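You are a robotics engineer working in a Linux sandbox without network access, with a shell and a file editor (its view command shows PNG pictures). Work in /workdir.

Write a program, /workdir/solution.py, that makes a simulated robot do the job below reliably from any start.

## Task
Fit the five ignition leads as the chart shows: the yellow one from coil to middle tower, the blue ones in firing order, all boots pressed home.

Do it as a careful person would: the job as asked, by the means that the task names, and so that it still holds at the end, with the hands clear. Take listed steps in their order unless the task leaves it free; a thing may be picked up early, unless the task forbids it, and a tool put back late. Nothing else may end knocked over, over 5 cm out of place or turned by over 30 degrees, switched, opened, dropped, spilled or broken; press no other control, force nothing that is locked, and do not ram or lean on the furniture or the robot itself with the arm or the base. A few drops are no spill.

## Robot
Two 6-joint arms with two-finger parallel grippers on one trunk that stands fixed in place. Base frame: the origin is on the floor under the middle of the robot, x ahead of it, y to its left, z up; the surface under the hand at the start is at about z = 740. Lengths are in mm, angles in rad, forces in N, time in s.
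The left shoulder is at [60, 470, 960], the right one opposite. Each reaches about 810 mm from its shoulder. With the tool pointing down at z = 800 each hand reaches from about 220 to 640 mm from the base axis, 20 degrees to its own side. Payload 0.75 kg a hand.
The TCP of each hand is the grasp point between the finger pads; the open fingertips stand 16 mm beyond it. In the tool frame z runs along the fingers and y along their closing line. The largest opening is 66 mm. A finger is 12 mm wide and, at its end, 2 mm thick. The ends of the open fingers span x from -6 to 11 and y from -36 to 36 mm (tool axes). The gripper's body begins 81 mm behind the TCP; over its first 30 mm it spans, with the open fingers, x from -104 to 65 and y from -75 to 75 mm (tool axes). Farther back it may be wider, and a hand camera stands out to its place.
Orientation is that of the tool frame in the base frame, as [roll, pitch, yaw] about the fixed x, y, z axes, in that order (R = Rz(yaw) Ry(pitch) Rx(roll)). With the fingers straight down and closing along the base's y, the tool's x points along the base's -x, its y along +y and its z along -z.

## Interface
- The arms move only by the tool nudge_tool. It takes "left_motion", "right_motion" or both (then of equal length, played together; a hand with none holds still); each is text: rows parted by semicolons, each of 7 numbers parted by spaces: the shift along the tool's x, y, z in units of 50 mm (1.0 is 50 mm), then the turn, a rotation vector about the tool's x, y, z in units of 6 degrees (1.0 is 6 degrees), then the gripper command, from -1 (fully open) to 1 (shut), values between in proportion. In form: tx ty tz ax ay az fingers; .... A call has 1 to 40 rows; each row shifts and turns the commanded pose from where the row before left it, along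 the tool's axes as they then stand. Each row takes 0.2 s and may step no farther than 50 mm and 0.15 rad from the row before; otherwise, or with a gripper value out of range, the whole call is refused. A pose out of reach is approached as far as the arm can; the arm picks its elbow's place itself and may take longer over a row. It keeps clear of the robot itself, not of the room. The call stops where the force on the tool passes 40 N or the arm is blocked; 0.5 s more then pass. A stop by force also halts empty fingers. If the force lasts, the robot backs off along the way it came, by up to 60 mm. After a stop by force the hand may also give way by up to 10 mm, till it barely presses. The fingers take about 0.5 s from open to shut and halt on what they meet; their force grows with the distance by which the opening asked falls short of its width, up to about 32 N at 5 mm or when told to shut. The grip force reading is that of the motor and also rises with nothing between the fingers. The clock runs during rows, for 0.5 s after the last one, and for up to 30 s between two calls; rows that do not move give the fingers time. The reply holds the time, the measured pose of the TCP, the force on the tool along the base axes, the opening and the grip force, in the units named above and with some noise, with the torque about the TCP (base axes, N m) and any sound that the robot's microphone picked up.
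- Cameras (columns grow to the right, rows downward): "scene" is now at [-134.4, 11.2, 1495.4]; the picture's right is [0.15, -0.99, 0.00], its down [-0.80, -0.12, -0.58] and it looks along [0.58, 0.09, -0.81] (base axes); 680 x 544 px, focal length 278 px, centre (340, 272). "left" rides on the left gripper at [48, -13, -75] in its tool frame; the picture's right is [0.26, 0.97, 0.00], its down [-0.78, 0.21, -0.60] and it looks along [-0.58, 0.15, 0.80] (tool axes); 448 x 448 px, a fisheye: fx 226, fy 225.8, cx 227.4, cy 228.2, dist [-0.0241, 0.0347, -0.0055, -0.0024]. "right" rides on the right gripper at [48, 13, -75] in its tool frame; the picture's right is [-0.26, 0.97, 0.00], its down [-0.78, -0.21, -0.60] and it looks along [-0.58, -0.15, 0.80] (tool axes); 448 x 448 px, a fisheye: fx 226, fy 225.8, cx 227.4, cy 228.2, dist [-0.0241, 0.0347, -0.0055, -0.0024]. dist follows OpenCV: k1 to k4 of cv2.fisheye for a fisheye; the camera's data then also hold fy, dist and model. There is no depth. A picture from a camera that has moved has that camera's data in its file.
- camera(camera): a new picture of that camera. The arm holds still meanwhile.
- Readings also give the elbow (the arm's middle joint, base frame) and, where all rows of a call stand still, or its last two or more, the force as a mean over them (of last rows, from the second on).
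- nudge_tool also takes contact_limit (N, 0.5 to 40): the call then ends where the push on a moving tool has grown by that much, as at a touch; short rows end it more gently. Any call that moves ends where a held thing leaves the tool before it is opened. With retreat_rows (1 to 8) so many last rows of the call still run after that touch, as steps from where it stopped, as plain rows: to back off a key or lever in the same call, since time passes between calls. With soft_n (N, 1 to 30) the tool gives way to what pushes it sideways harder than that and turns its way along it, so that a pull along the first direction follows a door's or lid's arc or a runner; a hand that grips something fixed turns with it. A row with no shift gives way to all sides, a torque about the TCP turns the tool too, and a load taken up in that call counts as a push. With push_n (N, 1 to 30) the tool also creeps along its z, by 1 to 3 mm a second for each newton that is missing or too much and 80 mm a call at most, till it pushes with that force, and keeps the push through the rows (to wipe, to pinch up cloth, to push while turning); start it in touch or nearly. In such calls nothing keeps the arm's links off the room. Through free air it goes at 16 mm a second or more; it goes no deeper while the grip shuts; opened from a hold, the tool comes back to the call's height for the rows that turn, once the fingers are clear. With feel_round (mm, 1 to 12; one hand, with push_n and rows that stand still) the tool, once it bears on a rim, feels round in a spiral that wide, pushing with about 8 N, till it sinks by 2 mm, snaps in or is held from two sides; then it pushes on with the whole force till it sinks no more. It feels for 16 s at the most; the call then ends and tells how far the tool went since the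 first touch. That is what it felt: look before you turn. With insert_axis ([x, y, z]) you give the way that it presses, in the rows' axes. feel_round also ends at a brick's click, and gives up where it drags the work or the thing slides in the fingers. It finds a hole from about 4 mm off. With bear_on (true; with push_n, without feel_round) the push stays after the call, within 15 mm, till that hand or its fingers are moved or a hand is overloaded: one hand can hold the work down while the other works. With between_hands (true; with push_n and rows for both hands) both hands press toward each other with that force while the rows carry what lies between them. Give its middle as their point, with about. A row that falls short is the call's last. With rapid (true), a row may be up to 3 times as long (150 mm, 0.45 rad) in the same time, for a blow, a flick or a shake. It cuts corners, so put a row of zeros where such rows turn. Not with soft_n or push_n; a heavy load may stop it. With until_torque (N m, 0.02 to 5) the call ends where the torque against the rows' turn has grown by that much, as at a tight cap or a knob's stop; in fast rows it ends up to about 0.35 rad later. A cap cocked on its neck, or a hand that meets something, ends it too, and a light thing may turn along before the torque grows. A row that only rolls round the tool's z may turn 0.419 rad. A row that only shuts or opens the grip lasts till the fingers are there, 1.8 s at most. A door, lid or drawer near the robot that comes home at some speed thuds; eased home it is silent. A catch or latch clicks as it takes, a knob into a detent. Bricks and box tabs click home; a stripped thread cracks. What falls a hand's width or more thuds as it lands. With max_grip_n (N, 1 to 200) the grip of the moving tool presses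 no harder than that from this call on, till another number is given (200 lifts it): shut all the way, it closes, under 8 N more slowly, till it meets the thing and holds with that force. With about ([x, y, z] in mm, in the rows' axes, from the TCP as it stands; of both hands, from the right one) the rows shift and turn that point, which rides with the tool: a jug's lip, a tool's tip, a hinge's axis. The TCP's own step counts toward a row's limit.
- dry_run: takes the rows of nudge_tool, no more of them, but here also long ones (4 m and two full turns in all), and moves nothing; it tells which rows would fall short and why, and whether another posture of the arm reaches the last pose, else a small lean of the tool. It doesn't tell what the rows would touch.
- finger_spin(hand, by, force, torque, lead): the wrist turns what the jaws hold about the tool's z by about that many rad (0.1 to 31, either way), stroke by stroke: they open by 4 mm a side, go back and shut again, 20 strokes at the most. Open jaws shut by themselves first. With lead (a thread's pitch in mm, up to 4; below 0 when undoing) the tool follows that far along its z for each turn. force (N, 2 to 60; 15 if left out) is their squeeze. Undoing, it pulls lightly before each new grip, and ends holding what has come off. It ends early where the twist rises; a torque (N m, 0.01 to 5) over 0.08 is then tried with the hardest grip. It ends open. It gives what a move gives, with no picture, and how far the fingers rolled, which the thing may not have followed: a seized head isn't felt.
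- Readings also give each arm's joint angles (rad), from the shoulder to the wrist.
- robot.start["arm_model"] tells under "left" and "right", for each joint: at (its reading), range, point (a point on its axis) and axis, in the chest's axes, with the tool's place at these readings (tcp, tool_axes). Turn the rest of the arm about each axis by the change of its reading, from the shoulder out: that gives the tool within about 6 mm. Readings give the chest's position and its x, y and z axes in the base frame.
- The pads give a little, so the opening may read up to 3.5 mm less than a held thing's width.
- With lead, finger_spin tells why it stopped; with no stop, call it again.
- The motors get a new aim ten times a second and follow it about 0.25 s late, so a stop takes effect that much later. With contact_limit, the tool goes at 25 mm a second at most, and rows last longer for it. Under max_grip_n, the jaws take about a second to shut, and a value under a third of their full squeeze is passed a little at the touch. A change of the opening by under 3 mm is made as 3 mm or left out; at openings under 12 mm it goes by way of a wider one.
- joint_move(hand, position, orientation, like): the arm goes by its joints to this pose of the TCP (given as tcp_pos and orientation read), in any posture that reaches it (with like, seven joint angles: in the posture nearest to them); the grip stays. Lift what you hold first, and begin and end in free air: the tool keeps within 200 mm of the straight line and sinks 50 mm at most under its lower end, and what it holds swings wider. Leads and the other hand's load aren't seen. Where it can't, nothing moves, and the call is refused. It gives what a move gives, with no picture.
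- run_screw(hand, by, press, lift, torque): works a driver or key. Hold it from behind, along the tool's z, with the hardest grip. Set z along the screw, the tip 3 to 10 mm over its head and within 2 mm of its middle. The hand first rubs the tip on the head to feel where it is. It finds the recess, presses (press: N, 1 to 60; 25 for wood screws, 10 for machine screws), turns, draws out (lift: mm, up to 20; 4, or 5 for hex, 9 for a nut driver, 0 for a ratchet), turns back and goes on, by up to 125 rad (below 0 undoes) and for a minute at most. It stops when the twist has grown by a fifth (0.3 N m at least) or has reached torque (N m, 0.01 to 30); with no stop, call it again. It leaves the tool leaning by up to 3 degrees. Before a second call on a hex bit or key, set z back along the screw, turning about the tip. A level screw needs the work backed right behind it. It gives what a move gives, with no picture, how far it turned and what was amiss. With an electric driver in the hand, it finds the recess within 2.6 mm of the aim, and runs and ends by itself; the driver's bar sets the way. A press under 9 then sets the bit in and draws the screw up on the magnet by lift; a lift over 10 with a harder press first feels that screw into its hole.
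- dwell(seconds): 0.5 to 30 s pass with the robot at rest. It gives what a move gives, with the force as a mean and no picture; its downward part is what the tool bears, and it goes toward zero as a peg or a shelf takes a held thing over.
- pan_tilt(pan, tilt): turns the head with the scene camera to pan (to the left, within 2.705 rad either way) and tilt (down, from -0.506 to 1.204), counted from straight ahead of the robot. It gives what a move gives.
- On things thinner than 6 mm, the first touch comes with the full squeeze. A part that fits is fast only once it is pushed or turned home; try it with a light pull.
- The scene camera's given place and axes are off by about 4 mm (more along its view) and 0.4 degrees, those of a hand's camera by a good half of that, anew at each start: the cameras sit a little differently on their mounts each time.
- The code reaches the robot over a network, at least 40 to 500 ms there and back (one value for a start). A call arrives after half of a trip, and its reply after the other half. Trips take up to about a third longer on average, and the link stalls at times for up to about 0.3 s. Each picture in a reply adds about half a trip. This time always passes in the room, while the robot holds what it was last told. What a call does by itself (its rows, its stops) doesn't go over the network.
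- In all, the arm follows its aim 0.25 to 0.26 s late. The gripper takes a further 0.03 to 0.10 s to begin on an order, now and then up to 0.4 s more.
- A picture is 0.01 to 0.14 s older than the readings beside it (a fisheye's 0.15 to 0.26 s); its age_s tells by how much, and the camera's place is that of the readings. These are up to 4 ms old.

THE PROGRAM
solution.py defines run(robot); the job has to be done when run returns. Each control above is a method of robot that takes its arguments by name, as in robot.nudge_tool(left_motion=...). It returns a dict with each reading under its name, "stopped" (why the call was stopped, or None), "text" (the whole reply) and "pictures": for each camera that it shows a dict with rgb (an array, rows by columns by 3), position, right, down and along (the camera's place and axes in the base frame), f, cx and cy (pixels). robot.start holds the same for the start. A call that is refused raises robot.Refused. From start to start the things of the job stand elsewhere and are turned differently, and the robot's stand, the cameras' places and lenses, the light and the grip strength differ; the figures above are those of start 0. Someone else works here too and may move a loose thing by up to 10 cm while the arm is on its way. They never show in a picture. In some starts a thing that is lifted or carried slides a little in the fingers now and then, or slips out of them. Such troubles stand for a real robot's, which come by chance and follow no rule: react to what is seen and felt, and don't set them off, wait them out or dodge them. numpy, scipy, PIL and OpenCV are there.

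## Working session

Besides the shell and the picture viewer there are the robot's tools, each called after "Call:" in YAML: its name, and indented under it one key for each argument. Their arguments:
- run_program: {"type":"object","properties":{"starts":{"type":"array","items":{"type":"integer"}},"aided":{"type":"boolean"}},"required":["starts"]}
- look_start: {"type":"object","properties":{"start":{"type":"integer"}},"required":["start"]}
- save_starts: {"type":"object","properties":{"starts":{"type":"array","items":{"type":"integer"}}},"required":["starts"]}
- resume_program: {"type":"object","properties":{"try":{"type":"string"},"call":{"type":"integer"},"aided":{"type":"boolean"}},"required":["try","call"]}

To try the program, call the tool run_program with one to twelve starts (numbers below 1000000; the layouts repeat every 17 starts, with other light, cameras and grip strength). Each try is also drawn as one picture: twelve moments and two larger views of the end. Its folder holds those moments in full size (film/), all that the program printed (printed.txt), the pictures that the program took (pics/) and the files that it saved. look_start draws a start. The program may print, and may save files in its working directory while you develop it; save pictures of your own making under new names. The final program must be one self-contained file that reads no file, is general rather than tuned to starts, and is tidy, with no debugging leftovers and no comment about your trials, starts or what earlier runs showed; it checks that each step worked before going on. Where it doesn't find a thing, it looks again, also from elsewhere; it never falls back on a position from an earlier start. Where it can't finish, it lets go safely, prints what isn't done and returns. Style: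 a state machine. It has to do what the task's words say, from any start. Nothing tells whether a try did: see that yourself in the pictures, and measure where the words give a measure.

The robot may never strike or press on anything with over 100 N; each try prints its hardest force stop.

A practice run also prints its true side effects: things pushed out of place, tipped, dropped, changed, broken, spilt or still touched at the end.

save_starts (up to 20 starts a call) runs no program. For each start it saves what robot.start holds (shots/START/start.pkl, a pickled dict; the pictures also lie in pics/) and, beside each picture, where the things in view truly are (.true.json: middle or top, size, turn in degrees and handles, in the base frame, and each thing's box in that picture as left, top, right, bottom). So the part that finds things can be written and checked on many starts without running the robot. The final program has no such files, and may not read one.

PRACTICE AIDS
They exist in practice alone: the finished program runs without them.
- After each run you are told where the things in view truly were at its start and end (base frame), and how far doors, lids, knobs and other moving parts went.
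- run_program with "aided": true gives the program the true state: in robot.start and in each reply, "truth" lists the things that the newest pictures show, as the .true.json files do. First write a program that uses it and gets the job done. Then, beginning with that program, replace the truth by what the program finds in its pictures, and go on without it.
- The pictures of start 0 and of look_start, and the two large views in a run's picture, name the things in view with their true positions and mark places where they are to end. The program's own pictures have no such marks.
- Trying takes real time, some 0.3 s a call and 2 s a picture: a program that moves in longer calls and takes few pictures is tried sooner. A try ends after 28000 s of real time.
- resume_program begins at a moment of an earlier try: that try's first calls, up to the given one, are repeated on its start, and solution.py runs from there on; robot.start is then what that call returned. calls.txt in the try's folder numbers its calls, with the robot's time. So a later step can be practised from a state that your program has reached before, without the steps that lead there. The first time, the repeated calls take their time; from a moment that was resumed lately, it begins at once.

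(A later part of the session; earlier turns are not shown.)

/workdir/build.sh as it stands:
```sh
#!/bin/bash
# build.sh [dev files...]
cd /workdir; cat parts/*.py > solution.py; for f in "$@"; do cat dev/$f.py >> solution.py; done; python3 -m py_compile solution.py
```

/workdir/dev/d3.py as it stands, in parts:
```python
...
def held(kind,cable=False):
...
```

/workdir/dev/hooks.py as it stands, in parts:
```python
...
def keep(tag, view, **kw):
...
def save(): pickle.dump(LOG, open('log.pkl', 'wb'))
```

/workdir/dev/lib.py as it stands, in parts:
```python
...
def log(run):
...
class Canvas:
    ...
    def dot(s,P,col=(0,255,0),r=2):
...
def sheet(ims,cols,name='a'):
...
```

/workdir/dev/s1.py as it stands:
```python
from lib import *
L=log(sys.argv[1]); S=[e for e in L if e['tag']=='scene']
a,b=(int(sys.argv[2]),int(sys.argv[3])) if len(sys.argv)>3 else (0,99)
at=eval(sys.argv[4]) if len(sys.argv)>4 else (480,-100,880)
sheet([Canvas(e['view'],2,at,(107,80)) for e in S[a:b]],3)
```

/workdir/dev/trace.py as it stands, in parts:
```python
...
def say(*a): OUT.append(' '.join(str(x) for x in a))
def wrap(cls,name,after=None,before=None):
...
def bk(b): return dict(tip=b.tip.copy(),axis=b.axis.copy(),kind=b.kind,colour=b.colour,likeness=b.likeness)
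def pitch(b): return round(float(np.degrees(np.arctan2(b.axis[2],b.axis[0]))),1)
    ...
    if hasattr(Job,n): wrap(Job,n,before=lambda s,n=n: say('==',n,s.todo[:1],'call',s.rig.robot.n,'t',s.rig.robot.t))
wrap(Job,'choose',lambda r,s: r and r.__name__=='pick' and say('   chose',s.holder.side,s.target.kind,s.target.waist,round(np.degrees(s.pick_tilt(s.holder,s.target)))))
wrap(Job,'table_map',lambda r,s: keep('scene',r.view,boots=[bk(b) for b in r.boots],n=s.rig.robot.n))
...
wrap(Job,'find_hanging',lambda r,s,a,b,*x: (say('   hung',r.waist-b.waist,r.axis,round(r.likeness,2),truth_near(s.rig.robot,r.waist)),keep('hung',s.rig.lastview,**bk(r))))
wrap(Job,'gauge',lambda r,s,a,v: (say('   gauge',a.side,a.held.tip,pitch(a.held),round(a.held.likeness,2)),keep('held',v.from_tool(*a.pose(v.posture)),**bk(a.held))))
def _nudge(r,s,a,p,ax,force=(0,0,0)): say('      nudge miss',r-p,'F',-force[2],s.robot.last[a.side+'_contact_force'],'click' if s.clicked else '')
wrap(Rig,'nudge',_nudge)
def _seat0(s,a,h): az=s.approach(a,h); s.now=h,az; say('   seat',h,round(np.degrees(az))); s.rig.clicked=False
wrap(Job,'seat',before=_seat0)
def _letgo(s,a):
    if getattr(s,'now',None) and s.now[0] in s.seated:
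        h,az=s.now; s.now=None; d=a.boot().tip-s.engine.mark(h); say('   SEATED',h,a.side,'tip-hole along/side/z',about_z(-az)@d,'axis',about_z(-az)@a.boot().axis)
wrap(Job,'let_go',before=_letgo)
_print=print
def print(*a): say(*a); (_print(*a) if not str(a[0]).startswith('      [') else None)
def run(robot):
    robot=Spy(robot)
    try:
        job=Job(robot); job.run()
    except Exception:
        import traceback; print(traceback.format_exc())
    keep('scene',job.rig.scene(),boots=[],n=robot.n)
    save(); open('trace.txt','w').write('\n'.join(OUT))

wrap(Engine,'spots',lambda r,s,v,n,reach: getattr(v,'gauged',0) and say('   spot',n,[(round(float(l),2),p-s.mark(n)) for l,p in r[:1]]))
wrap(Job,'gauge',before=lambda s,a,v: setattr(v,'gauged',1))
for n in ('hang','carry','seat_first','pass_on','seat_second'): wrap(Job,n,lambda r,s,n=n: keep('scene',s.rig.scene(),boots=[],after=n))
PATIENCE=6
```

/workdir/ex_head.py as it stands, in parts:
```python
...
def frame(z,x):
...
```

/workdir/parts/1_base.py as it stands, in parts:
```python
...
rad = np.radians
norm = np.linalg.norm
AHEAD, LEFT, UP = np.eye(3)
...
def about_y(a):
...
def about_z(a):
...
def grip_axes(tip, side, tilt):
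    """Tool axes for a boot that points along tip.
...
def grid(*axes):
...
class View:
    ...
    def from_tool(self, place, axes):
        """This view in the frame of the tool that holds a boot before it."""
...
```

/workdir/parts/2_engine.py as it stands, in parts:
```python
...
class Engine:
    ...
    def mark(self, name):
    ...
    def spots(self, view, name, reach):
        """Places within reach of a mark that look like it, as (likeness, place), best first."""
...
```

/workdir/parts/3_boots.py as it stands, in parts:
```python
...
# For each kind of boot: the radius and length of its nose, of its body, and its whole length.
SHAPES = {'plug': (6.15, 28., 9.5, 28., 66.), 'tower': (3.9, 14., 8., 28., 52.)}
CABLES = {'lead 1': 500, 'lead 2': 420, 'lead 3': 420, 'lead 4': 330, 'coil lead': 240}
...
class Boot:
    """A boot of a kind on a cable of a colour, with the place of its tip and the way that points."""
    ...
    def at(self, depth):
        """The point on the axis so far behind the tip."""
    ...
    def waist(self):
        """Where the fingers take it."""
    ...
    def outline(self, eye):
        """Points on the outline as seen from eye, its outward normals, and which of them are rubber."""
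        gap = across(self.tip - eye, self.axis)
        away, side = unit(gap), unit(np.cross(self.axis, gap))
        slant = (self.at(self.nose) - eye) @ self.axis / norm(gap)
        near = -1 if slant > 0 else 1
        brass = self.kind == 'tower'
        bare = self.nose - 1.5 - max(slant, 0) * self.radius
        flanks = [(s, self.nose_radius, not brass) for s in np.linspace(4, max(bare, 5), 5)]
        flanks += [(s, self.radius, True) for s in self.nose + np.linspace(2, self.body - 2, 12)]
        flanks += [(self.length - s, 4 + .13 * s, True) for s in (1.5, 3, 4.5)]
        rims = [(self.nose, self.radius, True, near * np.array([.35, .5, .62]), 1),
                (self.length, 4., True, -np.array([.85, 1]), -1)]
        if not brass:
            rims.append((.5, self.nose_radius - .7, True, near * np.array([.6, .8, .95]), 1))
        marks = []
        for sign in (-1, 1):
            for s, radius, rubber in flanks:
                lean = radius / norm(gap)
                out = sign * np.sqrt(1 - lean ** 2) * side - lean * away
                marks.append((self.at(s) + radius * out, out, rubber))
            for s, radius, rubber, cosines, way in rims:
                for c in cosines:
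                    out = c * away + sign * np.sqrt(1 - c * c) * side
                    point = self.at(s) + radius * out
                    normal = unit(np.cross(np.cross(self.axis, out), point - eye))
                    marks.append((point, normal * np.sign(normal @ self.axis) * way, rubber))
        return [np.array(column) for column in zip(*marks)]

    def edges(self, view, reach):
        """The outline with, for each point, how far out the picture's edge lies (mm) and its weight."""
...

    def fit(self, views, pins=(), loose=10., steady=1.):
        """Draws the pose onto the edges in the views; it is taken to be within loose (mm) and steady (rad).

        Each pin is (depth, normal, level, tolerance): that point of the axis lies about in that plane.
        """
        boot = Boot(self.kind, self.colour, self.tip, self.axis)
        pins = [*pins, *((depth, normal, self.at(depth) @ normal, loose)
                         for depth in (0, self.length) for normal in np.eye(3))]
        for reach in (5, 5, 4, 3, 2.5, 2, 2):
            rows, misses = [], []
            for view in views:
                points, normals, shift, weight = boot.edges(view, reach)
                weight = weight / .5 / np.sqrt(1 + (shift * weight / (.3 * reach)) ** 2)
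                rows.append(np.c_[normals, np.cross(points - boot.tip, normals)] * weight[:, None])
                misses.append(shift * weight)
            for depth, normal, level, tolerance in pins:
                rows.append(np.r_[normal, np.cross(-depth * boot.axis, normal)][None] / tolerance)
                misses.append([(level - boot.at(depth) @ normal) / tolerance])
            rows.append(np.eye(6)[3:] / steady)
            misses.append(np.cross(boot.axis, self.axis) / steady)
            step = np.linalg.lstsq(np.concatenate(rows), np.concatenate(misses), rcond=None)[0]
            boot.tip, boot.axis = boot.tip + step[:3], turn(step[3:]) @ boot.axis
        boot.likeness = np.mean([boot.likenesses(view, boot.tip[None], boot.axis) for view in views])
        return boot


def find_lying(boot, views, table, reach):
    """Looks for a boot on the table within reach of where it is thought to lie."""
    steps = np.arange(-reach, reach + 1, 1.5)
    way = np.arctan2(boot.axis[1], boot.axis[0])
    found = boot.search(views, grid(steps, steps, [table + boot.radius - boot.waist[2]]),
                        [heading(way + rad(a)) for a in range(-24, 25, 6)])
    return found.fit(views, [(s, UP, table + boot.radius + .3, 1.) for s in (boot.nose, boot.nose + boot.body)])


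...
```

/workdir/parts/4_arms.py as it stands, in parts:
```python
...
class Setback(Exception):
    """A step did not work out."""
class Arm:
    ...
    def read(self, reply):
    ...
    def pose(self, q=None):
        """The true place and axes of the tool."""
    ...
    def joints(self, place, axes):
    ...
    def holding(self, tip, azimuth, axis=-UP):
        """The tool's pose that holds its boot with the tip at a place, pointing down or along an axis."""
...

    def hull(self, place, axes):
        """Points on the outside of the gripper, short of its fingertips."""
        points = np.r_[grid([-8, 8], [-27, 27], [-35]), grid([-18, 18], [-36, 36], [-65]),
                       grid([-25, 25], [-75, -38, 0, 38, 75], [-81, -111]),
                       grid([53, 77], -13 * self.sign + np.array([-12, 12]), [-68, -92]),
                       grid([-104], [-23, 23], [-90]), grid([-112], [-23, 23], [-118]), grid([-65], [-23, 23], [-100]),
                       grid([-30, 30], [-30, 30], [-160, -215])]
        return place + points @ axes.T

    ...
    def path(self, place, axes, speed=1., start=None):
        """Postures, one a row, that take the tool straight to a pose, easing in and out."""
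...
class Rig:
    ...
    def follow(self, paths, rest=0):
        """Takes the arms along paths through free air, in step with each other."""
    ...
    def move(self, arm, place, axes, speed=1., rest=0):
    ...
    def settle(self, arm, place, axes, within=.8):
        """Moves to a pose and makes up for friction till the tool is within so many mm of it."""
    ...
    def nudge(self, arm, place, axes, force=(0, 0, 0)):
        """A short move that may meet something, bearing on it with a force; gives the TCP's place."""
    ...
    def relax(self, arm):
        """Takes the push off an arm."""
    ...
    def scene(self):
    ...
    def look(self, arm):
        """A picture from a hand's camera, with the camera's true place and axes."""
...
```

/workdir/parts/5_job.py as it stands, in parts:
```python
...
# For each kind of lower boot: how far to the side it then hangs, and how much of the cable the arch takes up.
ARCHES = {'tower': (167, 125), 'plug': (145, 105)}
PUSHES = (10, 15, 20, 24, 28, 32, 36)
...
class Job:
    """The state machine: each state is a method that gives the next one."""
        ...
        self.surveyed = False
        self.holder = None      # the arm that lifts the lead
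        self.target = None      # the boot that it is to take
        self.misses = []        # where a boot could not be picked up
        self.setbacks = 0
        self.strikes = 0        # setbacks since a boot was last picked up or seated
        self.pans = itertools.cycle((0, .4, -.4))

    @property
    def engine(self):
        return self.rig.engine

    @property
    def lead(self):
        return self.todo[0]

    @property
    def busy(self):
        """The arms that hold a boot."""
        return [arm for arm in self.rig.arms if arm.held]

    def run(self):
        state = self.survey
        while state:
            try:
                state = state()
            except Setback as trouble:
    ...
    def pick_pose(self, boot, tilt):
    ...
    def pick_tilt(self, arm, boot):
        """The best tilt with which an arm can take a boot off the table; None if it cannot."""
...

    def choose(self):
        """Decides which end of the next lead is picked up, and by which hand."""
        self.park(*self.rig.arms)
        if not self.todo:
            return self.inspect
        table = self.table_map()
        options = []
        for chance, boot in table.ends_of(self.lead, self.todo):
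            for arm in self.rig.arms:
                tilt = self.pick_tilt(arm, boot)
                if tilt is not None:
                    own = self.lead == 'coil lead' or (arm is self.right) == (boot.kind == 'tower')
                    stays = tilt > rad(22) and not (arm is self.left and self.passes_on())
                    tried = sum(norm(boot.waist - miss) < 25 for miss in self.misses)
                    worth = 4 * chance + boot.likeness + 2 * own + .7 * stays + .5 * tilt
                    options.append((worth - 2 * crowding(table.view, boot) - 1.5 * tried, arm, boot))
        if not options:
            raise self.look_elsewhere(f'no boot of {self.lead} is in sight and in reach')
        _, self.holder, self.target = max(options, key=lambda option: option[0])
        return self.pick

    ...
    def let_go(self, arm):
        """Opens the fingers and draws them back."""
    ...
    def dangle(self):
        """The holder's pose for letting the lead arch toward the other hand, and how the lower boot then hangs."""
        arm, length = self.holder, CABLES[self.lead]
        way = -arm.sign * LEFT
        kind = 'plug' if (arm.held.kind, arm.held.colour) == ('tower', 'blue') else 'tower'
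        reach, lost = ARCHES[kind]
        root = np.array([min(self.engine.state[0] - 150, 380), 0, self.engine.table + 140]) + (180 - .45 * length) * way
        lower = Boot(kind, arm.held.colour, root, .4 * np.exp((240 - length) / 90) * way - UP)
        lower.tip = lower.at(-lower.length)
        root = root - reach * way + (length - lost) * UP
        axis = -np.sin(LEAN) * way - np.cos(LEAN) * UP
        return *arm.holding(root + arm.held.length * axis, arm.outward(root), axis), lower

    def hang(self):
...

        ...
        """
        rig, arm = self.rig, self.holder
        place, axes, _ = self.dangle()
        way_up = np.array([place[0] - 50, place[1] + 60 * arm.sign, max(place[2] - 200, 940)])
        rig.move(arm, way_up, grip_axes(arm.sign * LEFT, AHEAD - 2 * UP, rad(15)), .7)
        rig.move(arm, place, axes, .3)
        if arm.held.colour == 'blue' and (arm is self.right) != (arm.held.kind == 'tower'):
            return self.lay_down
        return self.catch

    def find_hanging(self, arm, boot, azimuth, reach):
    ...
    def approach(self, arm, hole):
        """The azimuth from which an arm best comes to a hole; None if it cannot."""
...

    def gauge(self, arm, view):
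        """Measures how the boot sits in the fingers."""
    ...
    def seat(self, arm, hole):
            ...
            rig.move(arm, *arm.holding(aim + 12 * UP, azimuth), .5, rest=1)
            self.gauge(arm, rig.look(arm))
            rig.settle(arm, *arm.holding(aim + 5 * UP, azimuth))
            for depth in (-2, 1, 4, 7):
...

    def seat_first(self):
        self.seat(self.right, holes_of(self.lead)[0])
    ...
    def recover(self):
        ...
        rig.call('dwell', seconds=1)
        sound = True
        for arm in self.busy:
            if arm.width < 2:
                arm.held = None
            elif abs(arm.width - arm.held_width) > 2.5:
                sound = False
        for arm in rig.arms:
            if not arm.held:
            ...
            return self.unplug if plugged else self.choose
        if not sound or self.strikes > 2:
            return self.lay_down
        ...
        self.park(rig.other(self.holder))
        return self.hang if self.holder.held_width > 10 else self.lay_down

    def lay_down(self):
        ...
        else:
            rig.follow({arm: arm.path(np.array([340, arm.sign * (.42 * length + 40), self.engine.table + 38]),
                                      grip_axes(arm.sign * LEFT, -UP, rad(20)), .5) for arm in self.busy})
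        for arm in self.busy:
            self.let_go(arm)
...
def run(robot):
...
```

```bash
cd /workdir/dev && cat > g1.py <<'EOF'
from lib import *
L=log('020'); S=[e for e in L if e['tag']=='held']
ims=[]
for i in (0,7,17,12):
    e=S[i]; B=Boot(e['kind'],e['colour'],e['tip'],e['axis']); c=Canvas(e['view'],5,B.at(B.length*.55),(40,90),1.8)
    c.dot(B.outline(e['view'].place)[0],r=1); c.dot(B.tip,(255,0,0)); ims.append(c)
    p,n,s,w=B.edges(e['view'],2.5); print(i,e['view'].place); h=len(s)//2; print(s[:h]*(w[:h]>0)); print(s[h:]*(w[h:]>0))
sheet(ims,4)
EOF
python3 g1.py
```

```text
0 [ 47.96  14.56 -76.04]
[-0.04 -0.31 -0.25 -0.21 -0.22  0.02 -0.13  0.78  0.24  0.35  0.01  0.24 -0.18 -0.29 -0.05 -0.29 -0.02 -0.03 -0.04 -0.14 -0.05  0.05  0.09  0.32  0.65]
[-0.33 -0.23 -0.25 -0.46 -0.39 -0.02 -0.15  0.18  0.45  0.   -0.    0.    0.    0.    0.   -0.25  0.58 -0.12 -0.05 -0.04  0.01  0.27 -0.08  0.57  0.65]
7 [ 47.96  14.56 -76.04]
[-0.07 -0.37 -0.22 -0.03  0.65  0.1  -0.07  0.09 -0.19 -0.23 -0.27  0.45  0.34  0.91  0.32 -0.2  -0.62 -0.1  -0.12 -0.26 -0.09  0.29 -0.03  0.73 -0.11]
[ 0.28  0.12 -0.26  0.46  0.67 -0.36 -0.35  0.09  0.25  0.   -0.    0.    0.    0.    0.    0.   -0.49 -0.07 -0.14 -0.05 -0.06  0.06  0.08  0.15 -0.11]
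17 [ 47.96  14.56 -76.04]
[-0.02 -0.03 -0.2  -0.15 -0.13  0.01 -0.31  0.1  -0.4   0.1  -0.1   0.06 -0.21 -0.44 -0.17 -0.47 -0.09  0.01  0.06 -0.1  -0.06  0.09  0.19  0.11 -0.  ]
[-0.11 -0.15 -0.09 -0.07 -0.12  0.03 -0.02  0.48  0.16  0.   -0.    0.   -0.   -0.    0.   -0.5   0.27 -0.05  0.05 -0.04 -0.12 -0.01  0.01 -0.   -0.  ]
12 [ 47.37 -12.   -75.59]
[ 0.25  0.23  0.2   0.09  0.04  0.09 -0.21  0.33 -0.   -0.    0.    0.    0.    0.    0.43 -0.33  0.21  0.02  0.02  0.04 -0.14 -0.1  -0.23 -0.03  0.02 -0.12  0.   -0.07]
[ 0.01  0.07  0.16 -0.    0.21  0.41  0.27  0.27  0.21  0.   -0.18 -0.02 -0.12  0.05  0.22 -0.39 -0.31 -0.    0.57 -0.05 -0.34 -0.33 -0.31 -0.08  0.02 -0.22  0.13  0.11]
```

View /workdir/view/a.png

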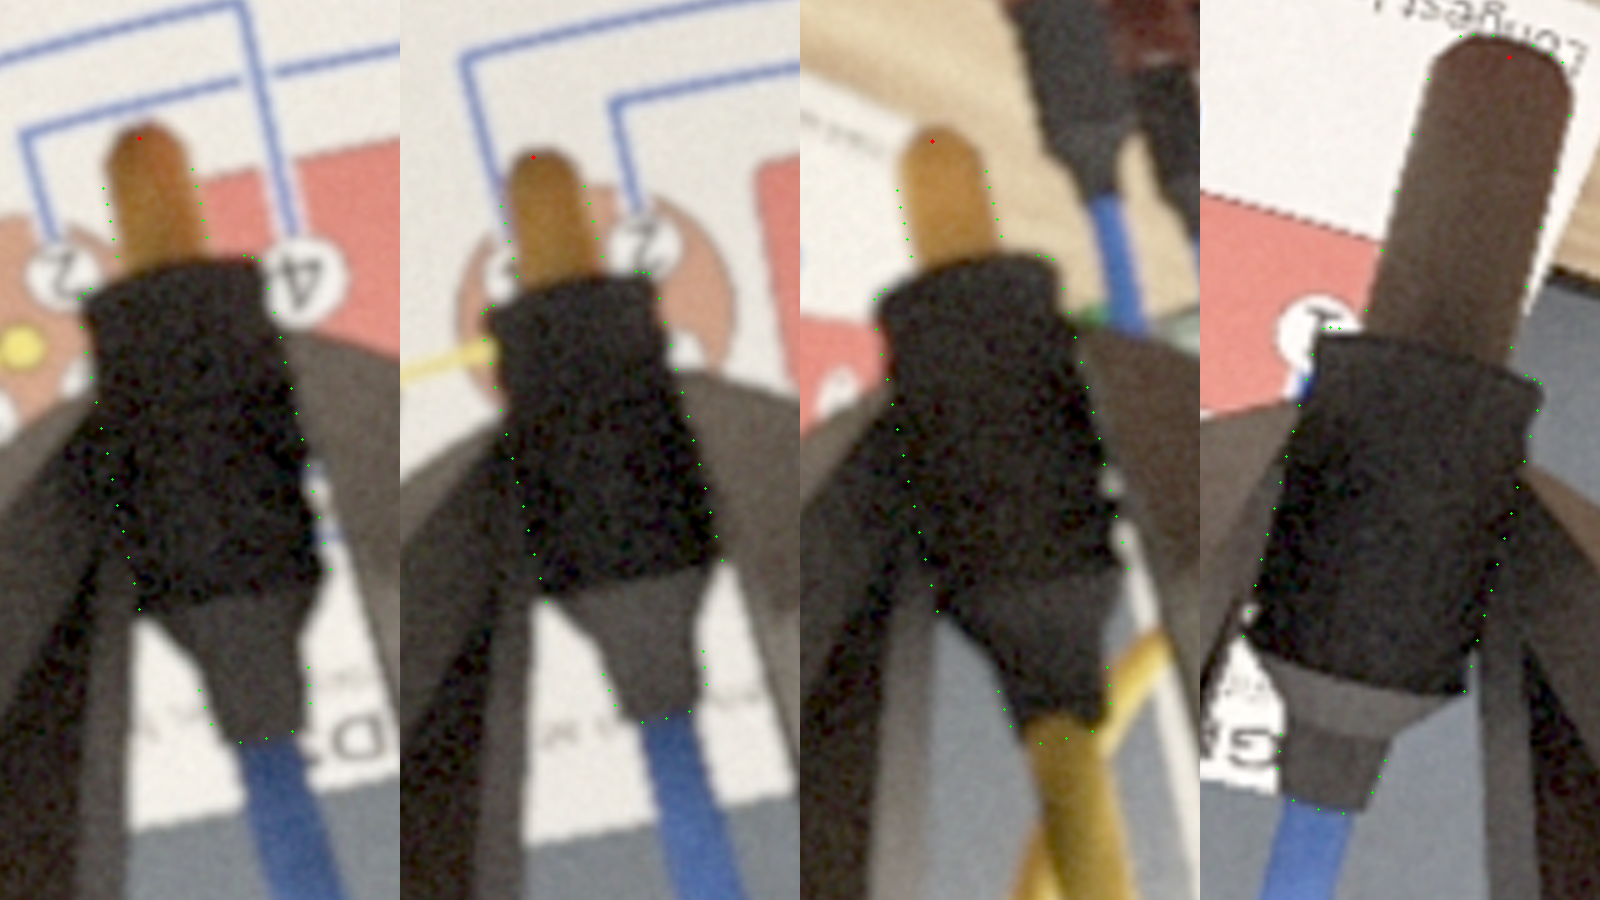

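```bash
cd /workdir && python3 - <<'EOF'
import re
p='parts/3_boots.py'; s=open(p).read()
s=s.replace("'tower': (3.9, 14., 8., 28., 52.)","'tower': (3.7, 14., 8., 28., 52.)")
s=s.replace("""        if not brass:
            rims.append((.5, self.nose_radius - .7, True, near * np.array([.6, .8, .95]), 1))
""","""        rims.append((.5, self.nose_radius - (1.7 if brass else .7), not brass, near * np.array([.6, .8, .95]), 1))
""")
s=s.replace("""    def fit(self, views, pins=(), loose=10., steady=1.):""","""    def agreement(self, view):
        \"\"\"The share of the outline that lies on edges in the picture; its ends count most.\"\"\"
        points, normals, shift, weight = self.edges(view, 2)
        worth = 1 + 2 * np.abs(normals @ self.axis)
        hit = np.minimum(weight * norm(points - view.place, axis=1) / view.focal[0] / .6, 1) * np.exp(-(shift / .6) ** 2)
        return hit @ worth / worth.sum()

    def fit(self, views, pins=(), loose=10., steady=1.):""")
open(p,'w').write(s)
EOF
cd dev; cat > g2.py <<'EOF'
from lib import *
L=log(sys.argv[1]); S=[e for e in L if e['tag']=='held']
ims=[]
def regauge(held,view):
    fits=[]
    for slide in (0,-4,4,-8,8):
        for lean in (0,-.2,.2):
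            axis=about_y(lean)@held.axis
            start=Boot(held.kind,held.colour,held.waist+slide*held.axis+norm(held.tip-held.waist)*axis,axis)
            b=start.fit([view],[(s,LEFT,0,1.5) for s in (held.nose,held.length)],loose=3)
            fits.append((b.agreement(view),slide,lean,b))
    return fits
for i,e in enumerate(S):
    B=Boot(e['kind'],e['colour'],e['tip'],e['axis']); t=time.time(); F=regauge(B,e['view'])
    a,sl,le,b=max(F,key=lambda f:f[0])
    print(i,e['kind'],'old',B.tip,round(np.degrees(np.arctan2(B.axis[2],B.axis[0])),1),'%.2f'%B.agreement(e['view']),'same %.2f'%F[0][0],'best %.2f'%a,sl,le,b.tip,round(np.degrees(np.arctan2(b.axis[2],b.axis[0])),1),np.sort([f[0] for f in F])[::3],round(time.time()-t,1))
EOF
python3 g2.py 020
```

```text
0 tower old [26.14 -0.46 20.75] 35.3 0.56 same 0.74 best 0.74 0 0 [27.65  0.05 18.24] 30.7 [0.18 0.29 0.3  0.47 0.73] 0.2
1 tower old [25.61 -0.37 21.33] 36.4 0.56 same 0.73 best 0.74 0 0.2 [28.02  0.29 17.34] 28.7 [0.2  0.29 0.32 0.46 0.71] 0.2
2 tower old [26.4  -0.35 20.15] 34.7 0.57 same 0.75 best 0.75 0 0.2 [28.18  0.2  17.1 ] 28.9 [0.13 0.26 0.31 0.38 0.75] 0.2
3 tower old [26.83 -0.28 19.09] 33.6 0.61 same 0.75 best 0.75 0 0 [28.14  0.16 16.82] 29.2 [0.17 0.26 0.27 0.32 0.74] 0.2
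4 tower old [26.26 -0.42 20.28] 34.7 0.58 same 0.77 best 0.78 0 0.2 [28.19  0.16 16.91] 28.3 [0.1  0.25 0.26 0.32 0.77] 0.2
5 plug old [41.47 -0.19 28.82] 31.7 0.84 same 0.84 best 0.84 0 -0.2 [41.4  -0.18 28.94] 32.0 [0.15 0.36 0.43 0.53 0.84] 0.2
6 plug old [41.51 -0.28 28.93] 32.6 0.77 same 0.76 best 0.77 4 -0.2 [41.38 -0.23 29.27] 33.6 [0.19 0.27 0.48 0.73 0.77] 0.2
7 tower old [26.81 -0.85 26.48] 30.7 0.63 same 0.75 best 0.75 0 0 [27.8  -0.63 24.66] 27.8 [0.18 0.21 0.25 0.39 0.73] 0.2
8 tower old [27.36 -0.83 25.43] 28.5 0.68 same 0.75 best 0.75 0 0.2 [27.85 -0.4  24.5 ] 26.4 [0.17 0.25 0.32 0.42 0.74] 0.2
9 plug old [44.14 -0.37 28.63] 33.8 0.29 same 0.30 best 0.84 -4 0 [40.48 -0.43 26.21] 28.4 [0.25 0.3  0.32 0.84 0.84] 0.2
10 plug old [40.65 -0.46 26.02] 28.5 0.80 same 0.80 best 0.80 4 -0.2 [40.63 -0.47 26.04] 28.4 [0.17 0.28 0.31 0.32 0.8 ] 0.2
11 plug old [44.82 -0.48 28.09] 31.6 0.43 same 0.42 best 0.79 -4 0 [40.59 -0.39 25.89] 27.8 [0.24 0.4  0.42 0.59 0.79] 0.2
12 plug old [41.09  0.15 24.76] 26.5 0.82 same 0.85 best 0.85 0 0 [41.23  0.07 24.08] 25.3 [0.17 0.26 0.27 0.4  0.85] 0.2
13 plug old [41.19  0.1  24.22] 25.5 0.84 same 0.84 best 0.84 4 -0.2 [41.12  0.1  24.39] 25.8 [0.15 0.23 0.27 0.43 0.84] 0.2
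14 tower old [25.81 -0.97 28.19] 33.4 0.61 same 0.77 best 0.78 0 0.2 [27.96 -0.35 24.28] 25.4 [0.13 0.27 0.37 0.49 0.75] 0.2
15 tower old [25.88 -0.94 27.95] 33.0 0.62 same 0.79 best 0.80 0 0.2 [27.93 -0.35 24.24] 25.9 [0.11 0.28 0.37 0.49 0.77] 0.2
16 tower old [25.68 -0.98 28.39] 33.3 0.61 same 0.77 best 0.77 0 0 [27.77 -0.38 24.65] 26.2 [0.14 0.28 0.36 0.46 0.76] 0.2
17 tower old [25.44 -0.84 20.86] 36.8 0.56 same 0.72 best 0.72 0 0.2 [27.03 -0.41 18.48] 31.5 [0.14 0.26 0.3  0.5  0.71] 0.2
18 tower old [24.88 -0.9  21.49] 39.1 0.54 same 0.72 best 0.72 0 0.2 [26.97 -0.22 18.44] 32.1 [0.24 0.25 0.28 0.41 0.71] 0.2
19 tower old [27.9  -0.05 19.59] 32.6 0.53 same 0.62 best 0.62 0 0.2 [30.27  0.82 14.98] 24.4 [0.14 0.25 0.27 0.3  0.59] 0.2
20 tower old [29.88  0.92 15.55] 27.9 0.48 same 0.50 best 0.50 0 0 [30.05  1.05 14.79] 27.1 [0.12 0.2  0.27 0.3  0.46] 0.2
21 tower old [29.46  0.54 16.37] 29.0 0.62 same 0.65 best 0.65 0 0 [29.3   0.2  17.03] 28.7 [0.21 0.24 0.27 0.38 0.65] 0.2
```

```bash
cd /workdir && python3 - <<'EOF'
p='parts/3_boots.py'; s=open(p).read()
s=s.replace("'tower': (3.7, 14., 8., 28., 52.)","'tower': (3.8, 14., 8., 28., 52.)")
s=s.replace('''def find_lying(boot''','''def find_held(boot, view):
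    """Measures a boot between the fingers, where it may have slid or swivelled; all in the tool's frame."""
    fits = [(boot.agreement(view) + .06, boot)]
    for slide, swivel in grid([0, -4, 4, -8, 8], [0, -.2, .2]):
        axis = about_y(swivel) @ boot.axis
        guess = Boot(boot.kind, boot.colour, boot.waist + slide * boot.axis + norm(boot.tip - boot.waist) * axis, axis)
        guess = guess.fit([view], [(s, LEFT, 0, 1.5) for s in (boot.nose, boot.length)], loose=2)
        fits.append((guess.agreement(view) - .04 * bool(slide or swivel), guess))
    agreement, boot = max(fits, key=lambda fit: fit[0])
    return Boot(boot.kind, boot.colour, boot.tip, boot.axis, agreement)


def find_lying(boot''')
open(p,'w').write(s)

p='parts/4_arms.py'; s=open(p).read()
s=s.replace('''    def hull(self''','''    @property
    def has_cable(self):
        """Whether the fingers hold the cable behind the boot instead of the boot."""
        return self.held_width < 10

    def holds_well(self):
        """Whether the grip is still as it has to be for pressing the boot home."""
        return (abs(self.width - self.held_width) < 2.5
                and (self.has_cable or -7 < self.held.waist[0] < 14 and rad(17) < np.arcsin(self.held.axis[2]) < rad(50)))

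    def hull(self''')
open(p,'w').write(s)

p='parts/5_job.py'; s=open(p).read()
s=s.replace("ARCHES = {'tower': (167, 125), 'plug': (145, 105)}",
"ARCHES = {('tower', 'blue'): (140, 100), ('plug', 'blue'): (115, 90), ('tower', 'yellow'): (167, 143)}\n"
"# Where a nose that sticks on the rim of its hole is moved to: along the fingers, and to their left.\n"
"ROCKING = ((-1.5, 0), (1.5, 0), (0, 1.3), (0, -1.3), (-3, 0), (3, 0), (1.5, 1.3), (-1.5, -1.3), (-4.5, 0), (4.5, 0))")
s=s.replace("reach, lost = ARCHES[kind]","reach, lost = ARCHES[kind, arm.held.colour]")
a=s.index("    def gauge(self, arm, view):"); b=s.index("    def seat_first(self):")
s=s[:a]+'''    def gauge(self, arm):
        """Measures how the boot sits in the fingers; gives the picture."""
        view = self.rig.look(arm)
        boot = find_held(arm.held, view.from_tool(*arm.pose(view.posture)))
        if boot.likeness < .42:
            raise Setback(f'the boot is not to be made out in the {arm.side} fingers')
        arm.held = boot
        if not arm.holds_well():
            raise Setback(f'the boot has shifted too far in the {arm.side} fingers')
        return view

    def feel_in(self, arm, mouth, azimuth):
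        """Lowers the boot's nose into a hole under a light push, rocking it where it sticks; tells if it went in."""
        self.rig.settle(arm, *arm.holding(mouth + 5 * UP, azimuth))
        shifts, aim, depth = list(ROCKING), mouth, -5
        while depth < arm.held.nose - 5:
            self.rig.nudge(arm, *arm.holding(aim - (depth + 4.5) * UP, azimuth))
            last, depth = depth, mouth[2] - arm.boot().tip[2]
            if depth < last + 1.2:
                if not shifts:
                    return False
                aim = mouth + about_z(azimuth)[:, :2] @ shifts.pop(0)
            elif depth > 6:
                aim = arm.boot().tip + depth * UP
        return True

    def press(self, arm, azimuth):
        """Pushes the boot down harder and harder; tells if it clicked."""
        rig, home = self.rig, arm.boot().tip - 3 * UP
        try:
            for force in PUSHES:
                if not rig.clicked:
                    home[2] = min(home[2], arm.boot().tip[2])
                    rig.nudge(arm, *arm.holding(home, azimuth), -force * UP)
        except Setback:
            if not rig.clicked:
                raise
        rig.relax(arm)
        return rig.clicked

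    def seat(self, arm, hole):
        """Steers the held boot into a hole, presses it home and lets go."""
        rig, mouth, azimuth = self.rig, self.engine.mark(hole), self.approach(arm, hole)
        rig.move(arm, *arm.holding(mouth + 42 * UP, azimuth), .7, rest=1)
        for _, place in self.engine.spots(self.gauge(arm), hole, 4)[:1]:
            mouth = place
        rig.clicked = False
        for _ in range(2):
            rig.move(arm, *arm.holding(mouth + 12 * UP, azimuth), .5, rest=1)
            self.gauge(arm)
            if self.feel_in(arm, mouth, azimuth):
                break
        else:
            raise Setback(f'the boot does not go into {hole}')
        if not self.press(arm, azimuth):
            raise Setback(f'the boot did not click into {hole}')
        self.seated.add(hole)
        self.strikes = 0
        self.let_go(arm)

'''+s[b:]
s=s.replace('''        sound = True
        for arm in self.busy:
            if arm.width < 2:
                arm.held = None
            elif abs(arm.width - arm.held_width) > 2.5:
                sound = False
''','''        for arm in self.busy:
            if arm.width < 2:
                arm.held = None
''')
s=s.replace("if not sound or self.strikes > 2:","if self.strikes > 2 or not all(arm.holds_well() for arm in self.busy):")
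s=s.replace("return self.hang if self.holder.held_width > 10 else self.lay_down","return self.lay_down if self.holder.has_cable else self.hang")
s=s.replace("        self.gauge(arm, rig.look(arm))\n        return self.hang","        self.gauge(arm)\n        return self.hang")
# wrong hand
s=s.replace('''        rig.move(arm, place, axes, .3)
        if arm.held.colour == 'blue' and (arm is self.right) != (arm.held.kind == 'tower'):
            return self.lay_down
        return self.catch
''','''        rig.move(arm, place, axes, .3)
        return self.catch
''')
s=s.replace('''        rig, arm = self.rig, self.holder
        place, axes, _ = self.dangle()
''','''        rig, arm = self.rig, self.holder
        if self.owner(arm.held, arm) is not arm:
            return self.lay_down
        place, axes, _ = self.dangle()
''')
s=s.replace('''    def choose(self):''','''    def owner(self, boot, arm):
        """The arm on whose side a boot belongs, if the given arm has it."""
        return arm if boot.colour == 'yellow' else self.left if boot.kind == 'plug' else self.right

    def choose(self):''')
s=s.replace("own = self.lead == 'coil lead' or (arm is self.right) == (boot.kind == 'tower')","own = self.owner(boot, arm) is arm")
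s=s.replace('''            rig.follow({arm: arm.path(np.array([340, arm.sign * (.42 * length + 40), self.engine.table + 38]),
                                      grip_axes(arm.sign * LEFT, -UP, rad(20)), .5) for arm in self.busy})
''','''            paths = {}
            for arm in self.busy:
                owner = self.owner(arm.held, arm)
                place = np.array([340, owner.sign * (.42 * length + 40) * (owner is arm), self.engine.table + 38])
                paths[arm] = arm.path(place, grip_axes(owner.sign * LEFT, -UP, rad(20)), .5)
            rig.follow(paths)
''')
open(p,'w').write(s)

p='dev/trace.py'; s=open(p).read()
s=s.replace("""wrap(Job,'gauge',lambda r,s,a,v: (say('   gauge',a.side,a.held.tip,pitch(a.held),round(a.held.likeness,2)),keep('held',v.from_tool(*a.pose(v.posture)),**bk(a.held))))""",
"""wrap(None,'find_held',lambda r,b,v: (say('   gauge',r.tip,pitch(r),round(r.likeness,2)),keep('held',v,**bk(r))))
wrap(Job,'gauge',lambda r,s,a: setattr(r,'gauged',1))""")
s=s.replace("wrap(Job,'gauge',before=lambda s,a,v: setattr(v,'gauged',1))\n","")
s=s.replace("""def _nudge(r,s,a,p,ax,force=(0,0,0)): say('      nudge miss',r-p,'F',-force[2],s.robot.last[a.side+'_contact_force'],'click' if s.clicked else '')""",
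"""def _nudge(r,s,a,p,ax,force=(0,0,0)):
    now=getattr(JOB[0],'now',None); at=about_z(-now[1])@(a.boot().tip-s.engine.mark(now[0])) if now and a.held else ''
    say('      nudge miss',r-p,'F',-force[2],s.robot.last[a.side+'_contact_force'],at,'click' if s.clicked else '')
JOB=[]; FR=[]
def _send(r,s,aims,rest=0):
    for a in aims: FR.append((a.side,a.q.copy(),s.robot.last[a.side+'_contact_force']))
wrap(Rig,'follow',_send)
wrap(Job,'feel_in',lambda r,s,a,*x: say('   feel_in',r,'nudges',s.rig.robot.n-s.n0),before=lambda s,*x: setattr(s,'n0',s.rig.robot.n))
wrap(Job,'recover',before=lambda s: (setattr(s,'now',None),say('   bends',[round(np.degrees(a.q[2]-a.chain.bend)) for a in s.rig.arms],[(a.pose()[0],a.width) for a in s.rig.arms]),keep('scene',s.rig.scene(),boots=[],after='trouble')))""")
s=s.replace("job=Job(robot); job.run()","job=Job(robot); JOB.append(job); job.run()")
s=s.replace("save(); open(","LOG.append(dict(tag='fr',fr=FR)); save(); open(")
s=s.replace("round(np.degrees(s.pick_tilt(s.holder,s.target)))))","round(np.degrees(s.pick_tilt(s.holder,s.target))),'bend',round(np.degrees(s.holder.joints(*s.pick_pose(s.target,s.pick_tilt(s.holder,s.target)))[2]-s.holder.chain.bend))))")
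s=s.replace("(_print(*a) if not str(a[0]).startswith('      [') else None)","(_print(str(' '.join(map(str,a)))[:90]) if not (str(a[0]).startswith('      [') or 'is fitted' in str(a[0])) else None)")
s=s.replace("PATIENCE=6","PATIENCE=8")
open(p,'w').write(s)
EOF
./build.sh hooks trace && echo built
```

```text
built
```

Call:
run_program:
  starts: [0,1,2]
  aided: true

```text
start 0: the program ran to its end; ended at 1049 s after 551 calls; force stops 1, the hardest at 40 N; side effects: none; picture: runs/021_start0/film.png
truly, at the start (base frame, mm): blue plug lead middle [287.0, -14.0, 744.0]; plug boot middle [293.0, 267.0, 749.0], turned 179.0 degrees; tower boot middle [282.0, -288.0, 748.0], turned 179.0 degrees; blue plug lead middle [318.0, 146.0, 744.0]; plug boot middle [335.0, 387.0, 749.0], turned 176.0 degrees; tower boot middle [301.0, -87.0, 748.0], turned 176.0 degrees; blue plug lead middle [407.0, -122.0, 744.0]; plug boot middle [356.0, 113.0, 749.0], turned -174.0 degrees; tower boot middle [468.0, -348.0, 748.0], turned -166.0 degrees; blue plug lead middle [377.0, 132.0, 748.0]; plug boot middle [380.0, 327.0, 749.0], turned -178.0 degrees; tower boot middle [345.0, -53.0, 749.0], turned -7.0 degrees; yellow coil lead middle [357.0, -244.0, 745.0]; tower boot middle [365.0, -100.0, 748.0], turned 178.0 degrees; tower boot middle [343.0, -387.0, 748.0], turned 173.0 degrees
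truly, at the end (base frame, mm): blue plug lead middle [551.0, 59.0, 956.0]; plug boot middle [525.0, 225.0, 821.0], turned -158.0 degrees; tower boot middle [550.0, -105.0, 846.0], turned 16.0 degrees; blue plug lead middle [549.0, -44.0, 951.0]; plug boot middle [525.0, 65.0, 821.0], turned -158.0 degrees; tower boot middle [550.0, -155.0, 846.0], turned 21.0 degrees; blue plug lead middle [532.0, 23.0, 942.0]; plug boot middle [525.0, 145.0, 821.0], turned -72.0 degrees; tower boot middle [500.0, -105.0, 846.0], turned -114.0 degrees; blue plug lead middle [296.0, 9.0, 746.0]; plug boot middle [335.0, 199.0, 749.0], turned -21.0 degrees; tower boot middle [311.0, -176.0, 748.0], turned -162.0 degrees; yellow coil lead middle [541.0, -192.0, 922.0]; tower boot middle [525.0, -130.0, 846.0], turned -156.0 degrees; tower boot middle [530.0, -242.0, 858.0], turned 98.0 degrees
seat_second: stopped in row 3 (left hand): the force on the tool passed its limit at 40 N 
pick: stopped in row 8 (right hand): the held thing left the tool; the commanded pose is n
catch: no boot hangs where the length of the lead would put it
catch: no boot hangs where the length of the lead would put it
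catch: no boot hangs where the length of the lead would put it
pick: an arm fell short
catch: the hanging boot is not clear to see
catch: the hanging boot is not clear to see
not done: lead 4

start 1: the program ran to its end; ended at 899 s after 579 calls; force stops 0; side effects: none; picture: runs/021_start1/film.png
truly, at the start (base frame, mm): blue plug lead middle [283.0, -73.0, 744.0]; plug boot middle [274.0, 208.0, 749.0], turned -178.0 degrees; tower boot middle [292.0, -347.0, 748.0], turned -178.0 degrees; blue plug lead middle [342.0, 12.0, 744.0]; plug boot middle [376.0, 251.0, 749.0], turned 173.0 degrees; tower boot middle [308.0, -220.0, 748.0], turned 172.0 degrees; blue plug lead middle [358.0, -104.0, 744.0]; plug boot middle [383.0, 136.0, 749.0], turned 169.0 degrees; tower boot middle [351.0, -337.0, 748.0], turned 178.0 degrees; blue plug lead middle [418.0, 141.0, 745.0]; plug boot middle [409.0, 337.0, 749.0], turned -177.0 degrees; tower boot middle [426.0, -47.0, 748.0], turned -177.0 degrees; yellow coil lead middle [412.0, -332.0, 745.0]; tower boot middle [411.0, -188.0, 748.0], turned -180.0 degrees; tower boot middle [413.0, -476.0, 748.0], turned -180.0 degrees
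truly, at the end (base frame, mm): blue plug lead middle [554.0, 19.0, 955.0]; plug boot middle [525.0, 175.0, 821.0], turned -160.0 degrees; tower boot middle [550.0, -155.0, 846.0], turned 23.0 degrees; blue plug lead middle [528.0, -31.0, 946.0]; plug boot middle [525.0, 95.0, 821.0], turned -158.0 degrees; tower boot middle [500.0, -155.0, 846.0], turned 24.0 degrees; blue plug lead middle [552.0, -86.0, 950.0]; plug boot middle [525.0, 15.0, 821.0], turned -168.0 degrees; tower boot middle [550.0, -205.0, 846.0], turned 23.0 degrees; blue plug lead middle [515.0, -133.0, 936.0]; plug boot middle [525.0, -65.0, 821.0], turned 173.0 degrees; tower boot middle [500.0, -205.0, 846.0], turned 25.0 degrees; yellow coil lead middle [542.0, -243.0, 922.0]; tower boot middle [530.0, -292.0, 858.0], turned -84.0 degrees; tower boot middle [525.0, -180.0, 846.0], turned 24.0 degrees
seat_second: the boot does not go into coil
seat_first: the boot does not go into tower 2

start 2: the program ran to its end; ended at 493 s after 183 calls; force stops 0; side effects: ig lead1 a on the floor; ig lead1 b on the floor; ig lead2 a on the floor; ig lead2 b on the floor; ig lead3 b on the floor; ig lead3 a is still touched; picture: runs/021_start2/film.png
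truly, at the start (base frame, mm): blue plug lead middle [310.0, -32.0, 747.0]; plug boot middle [371.0, 242.0, 750.0], turned 145.0 degrees; tower boot middle [277.0, -303.0, 748.0], turned 175.0 degrees; blue plug lead middle [322.0, 136.0, 744.0]; plug boot middle [332.0, 375.0, 749.0], turned 169.0 degrees; tower boot middle [331.0, -98.0, 748.0], turned 180.0 degrees; blue plug lead middle [350.0, -96.0, 744.0]; plug boot middle [356.0, 145.0, 749.0], turned 176.0 degrees; tower boot middle [344.0, -330.0, 748.0], turned 179.0 degrees; blue plug lead middle [396.0, 201.0, 745.0]; plug boot middle [398.0, 397.0, 749.0], turned 179.0 degrees; tower boot middle [394.0, 12.0, 748.0], turned 179.0 degrees; yellow coil lead middle [411.0, -206.0, 745.0]; tower boot middle [400.0, -62.0, 748.0], turned -176.0 degrees; tower boot middle [421.0, -350.0, 748.0], turned -176.0 degrees
truly, at the end (base frame, mm): blue plug lead middle [158.0, 459.0, 4.0]; plug boot middle [66.0, 237.0, 9.0], turned -25.0 degrees; blue plug lead middle [254.0, -104.0, 47.0]; plug boot middle [122.0, 57.0, 159.0], turned -9.0 degrees; blue plug lead middle [346.0, 73.0, 745.0]; plug boot middle [325.0, 268.0, 749.0], turned -173.0 degrees; tower boot middle [377.0, -113.0, 748.0], turned -167.0 degrees; yellow coil lead middle [412.0, -208.0, 745.0]; tower boot middle [410.0, -64.0, 748.0], turned 180.0 degrees; tower boot middle [421.0, -352.0, 748.0], turned -175.0 degrees
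catch: the hanging boot is not clear to see
catch: the hanging boot is not clear to see
catch: the hanging boot is not clear to see
catch: no boot hangs where the length of the lead would put it
catch: no boot hangs where the length of the lead would put it
catch: no boot hangs where the length of the lead would put it
catch: no boot hangs where the length of the lead would put it
catch: no boot hangs where the length of the lead would put it
not done: lead 1, lead 3, coil lead, lead 2, lead 4
```

```bash
cd /workdir && grep -v 'nudge miss' runs/021_start2/trace.txt | cut -c1-170 | head -70; cd dev; python3 s1.py 021_start2 0 9 "(380,0,900)"
```

```text
== survey ['lead 1'] call 0 t 0
== choose ['lead 1'] call 24 t 67.7
   chose right tower [ 283.   -300.    748.66] 32 bend 105
== pick ['lead 1'] call 26 t 68.7
   lying [ 283.44 -299.48  747.59] 0.89 crowd 0.0
   lying [ 283.55 -299.21  747.44] 0.94 crowd 0.03
   grip right 14.9 [ 2.89  2.48 11.09] 34.3
== hang ['lead 1'] call 39 t 94.2
== catch ['lead 1'] call 43 t 109.1
catch: the hanging boot is not clear to see
   bends [88, 42] [(array([371.73, -20.36, 847.12]), 65.9), (array([ 370.81, -171.32, 1278.38]), 14.6)]
== recover ['lead 1'] call 50 t 120.7
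== hang ['lead 1'] call 54 t 133.0
== catch ['lead 1'] call 58 t 148.8
catch: the hanging boot is not clear to see
   bends [86, 42] [(array([374.51, -22.92, 846.87]), 65.9), (array([ 373.01, -171.33, 1279.02]), 14.6)]
== recover ['lead 1'] call 65 t 160.3
== hang ['lead 1'] call 69 t 172.6
== catch ['lead 1'] call 73 t 188.4
catch: the hanging boot is not clear to see
   bends [87, 42] [(array([373.61, -22.01, 846.76]), 65.9), (array([ 373.1 , -172.43, 1280.03]), 14.6)]
== recover ['lead 1'] call 80 t 200.1
== lay_down ['lead 1'] call 83 t 207.1
== choose ['lead 1'] call 88 t 227.3
      [89] ['heard: thud, thud, thud, thud']
   chose right tower [ 350.5  -325.    748.66] 32 bend 98
== pick ['lead 1'] call 90 t 232.2
   lying [ 351.2  -324.56  747.63] 0.89 crowd 0.0
   lying [ 351.25 -324.83  747.72] 0.94 crowd 0.0
   grip right 14.6 [ 2.04  2.45 10.56] 28.6
== hang ['lead 1'] call 104 t 258.6
== catch ['lead 1'] call 108 t 273.7
catch: no boot hangs where the length of the lead would put it
   bends [95, 52] [(array([309.7 ,  -6.85, 881.68]), 65.9), (array([ 371.31, -176.08, 1278.85]), 14.6)]
== recover ['lead 1'] call 111 t 279.6
== hang ['lead 1'] call 115 t 292.2
== catch ['lead 1'] call 119 t 308.0
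catch: no boot hangs where the length of the lead would put it
   bends [96, 52] [(array([309.45,  -7.83, 883.29]), 65.9), (array([ 372.1 , -173.89, 1278.35]), 14.6)]
== recover ['lead 1'] call 122 t 314.1
== hang ['lead 1'] call 126 t 326.7
== catch ['lead 1'] call 130 t 342.6
catch: no boot hangs where the length of the lead would put it
   bends [96, 52] [(array([309.24,  -7.14, 883.11]), 65.9), (array([ 371.9 , -174.38, 1279.68]), 14.6)]
== recover ['lead 1'] call 133 t 348.5
== lay_down ['lead 1'] call 136 t 355.6
      [141] ['heard: thud']
== choose ['lead 1'] call 141 t 375.6
   chose left plug [403.   388.   748.66] 32 bend 99
== pick ['lead 1'] call 143 t 380.5
   lying [401.96 386.91 749.52] 0.99 crowd 0.0
   lying [402.   386.85 750.15] 0.97 crowd 0.09
   grip left 17.3 [ 3.64 -0.26  9.25] 31.0
== hang ['lead 1'] call 157 t 407.2
== catch ['lead 1'] call 161 t 422.5
catch: no boot hangs where the length of the lead would put it
   bends [56, 96] [(array([ 373.88,  195.12, 1267.6 ]), 17.3), (array([308.57,   6.94, 882.5 ]), 65.6)]
== recover ['lead 1'] call 164 t 428.5
== hang ['lead 1'] call 168 t 440.8
== catch ['lead 1'] call 172 t 456.5
catch: no boot hangs where the length of the lead would put it
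== give_up ['lead 1'] call 174 t 462.5
== lay_down ['lead 1'] call 174 t 462.5
not done: lead 1, lead 3, coil lead, lead 2, lead 4
```

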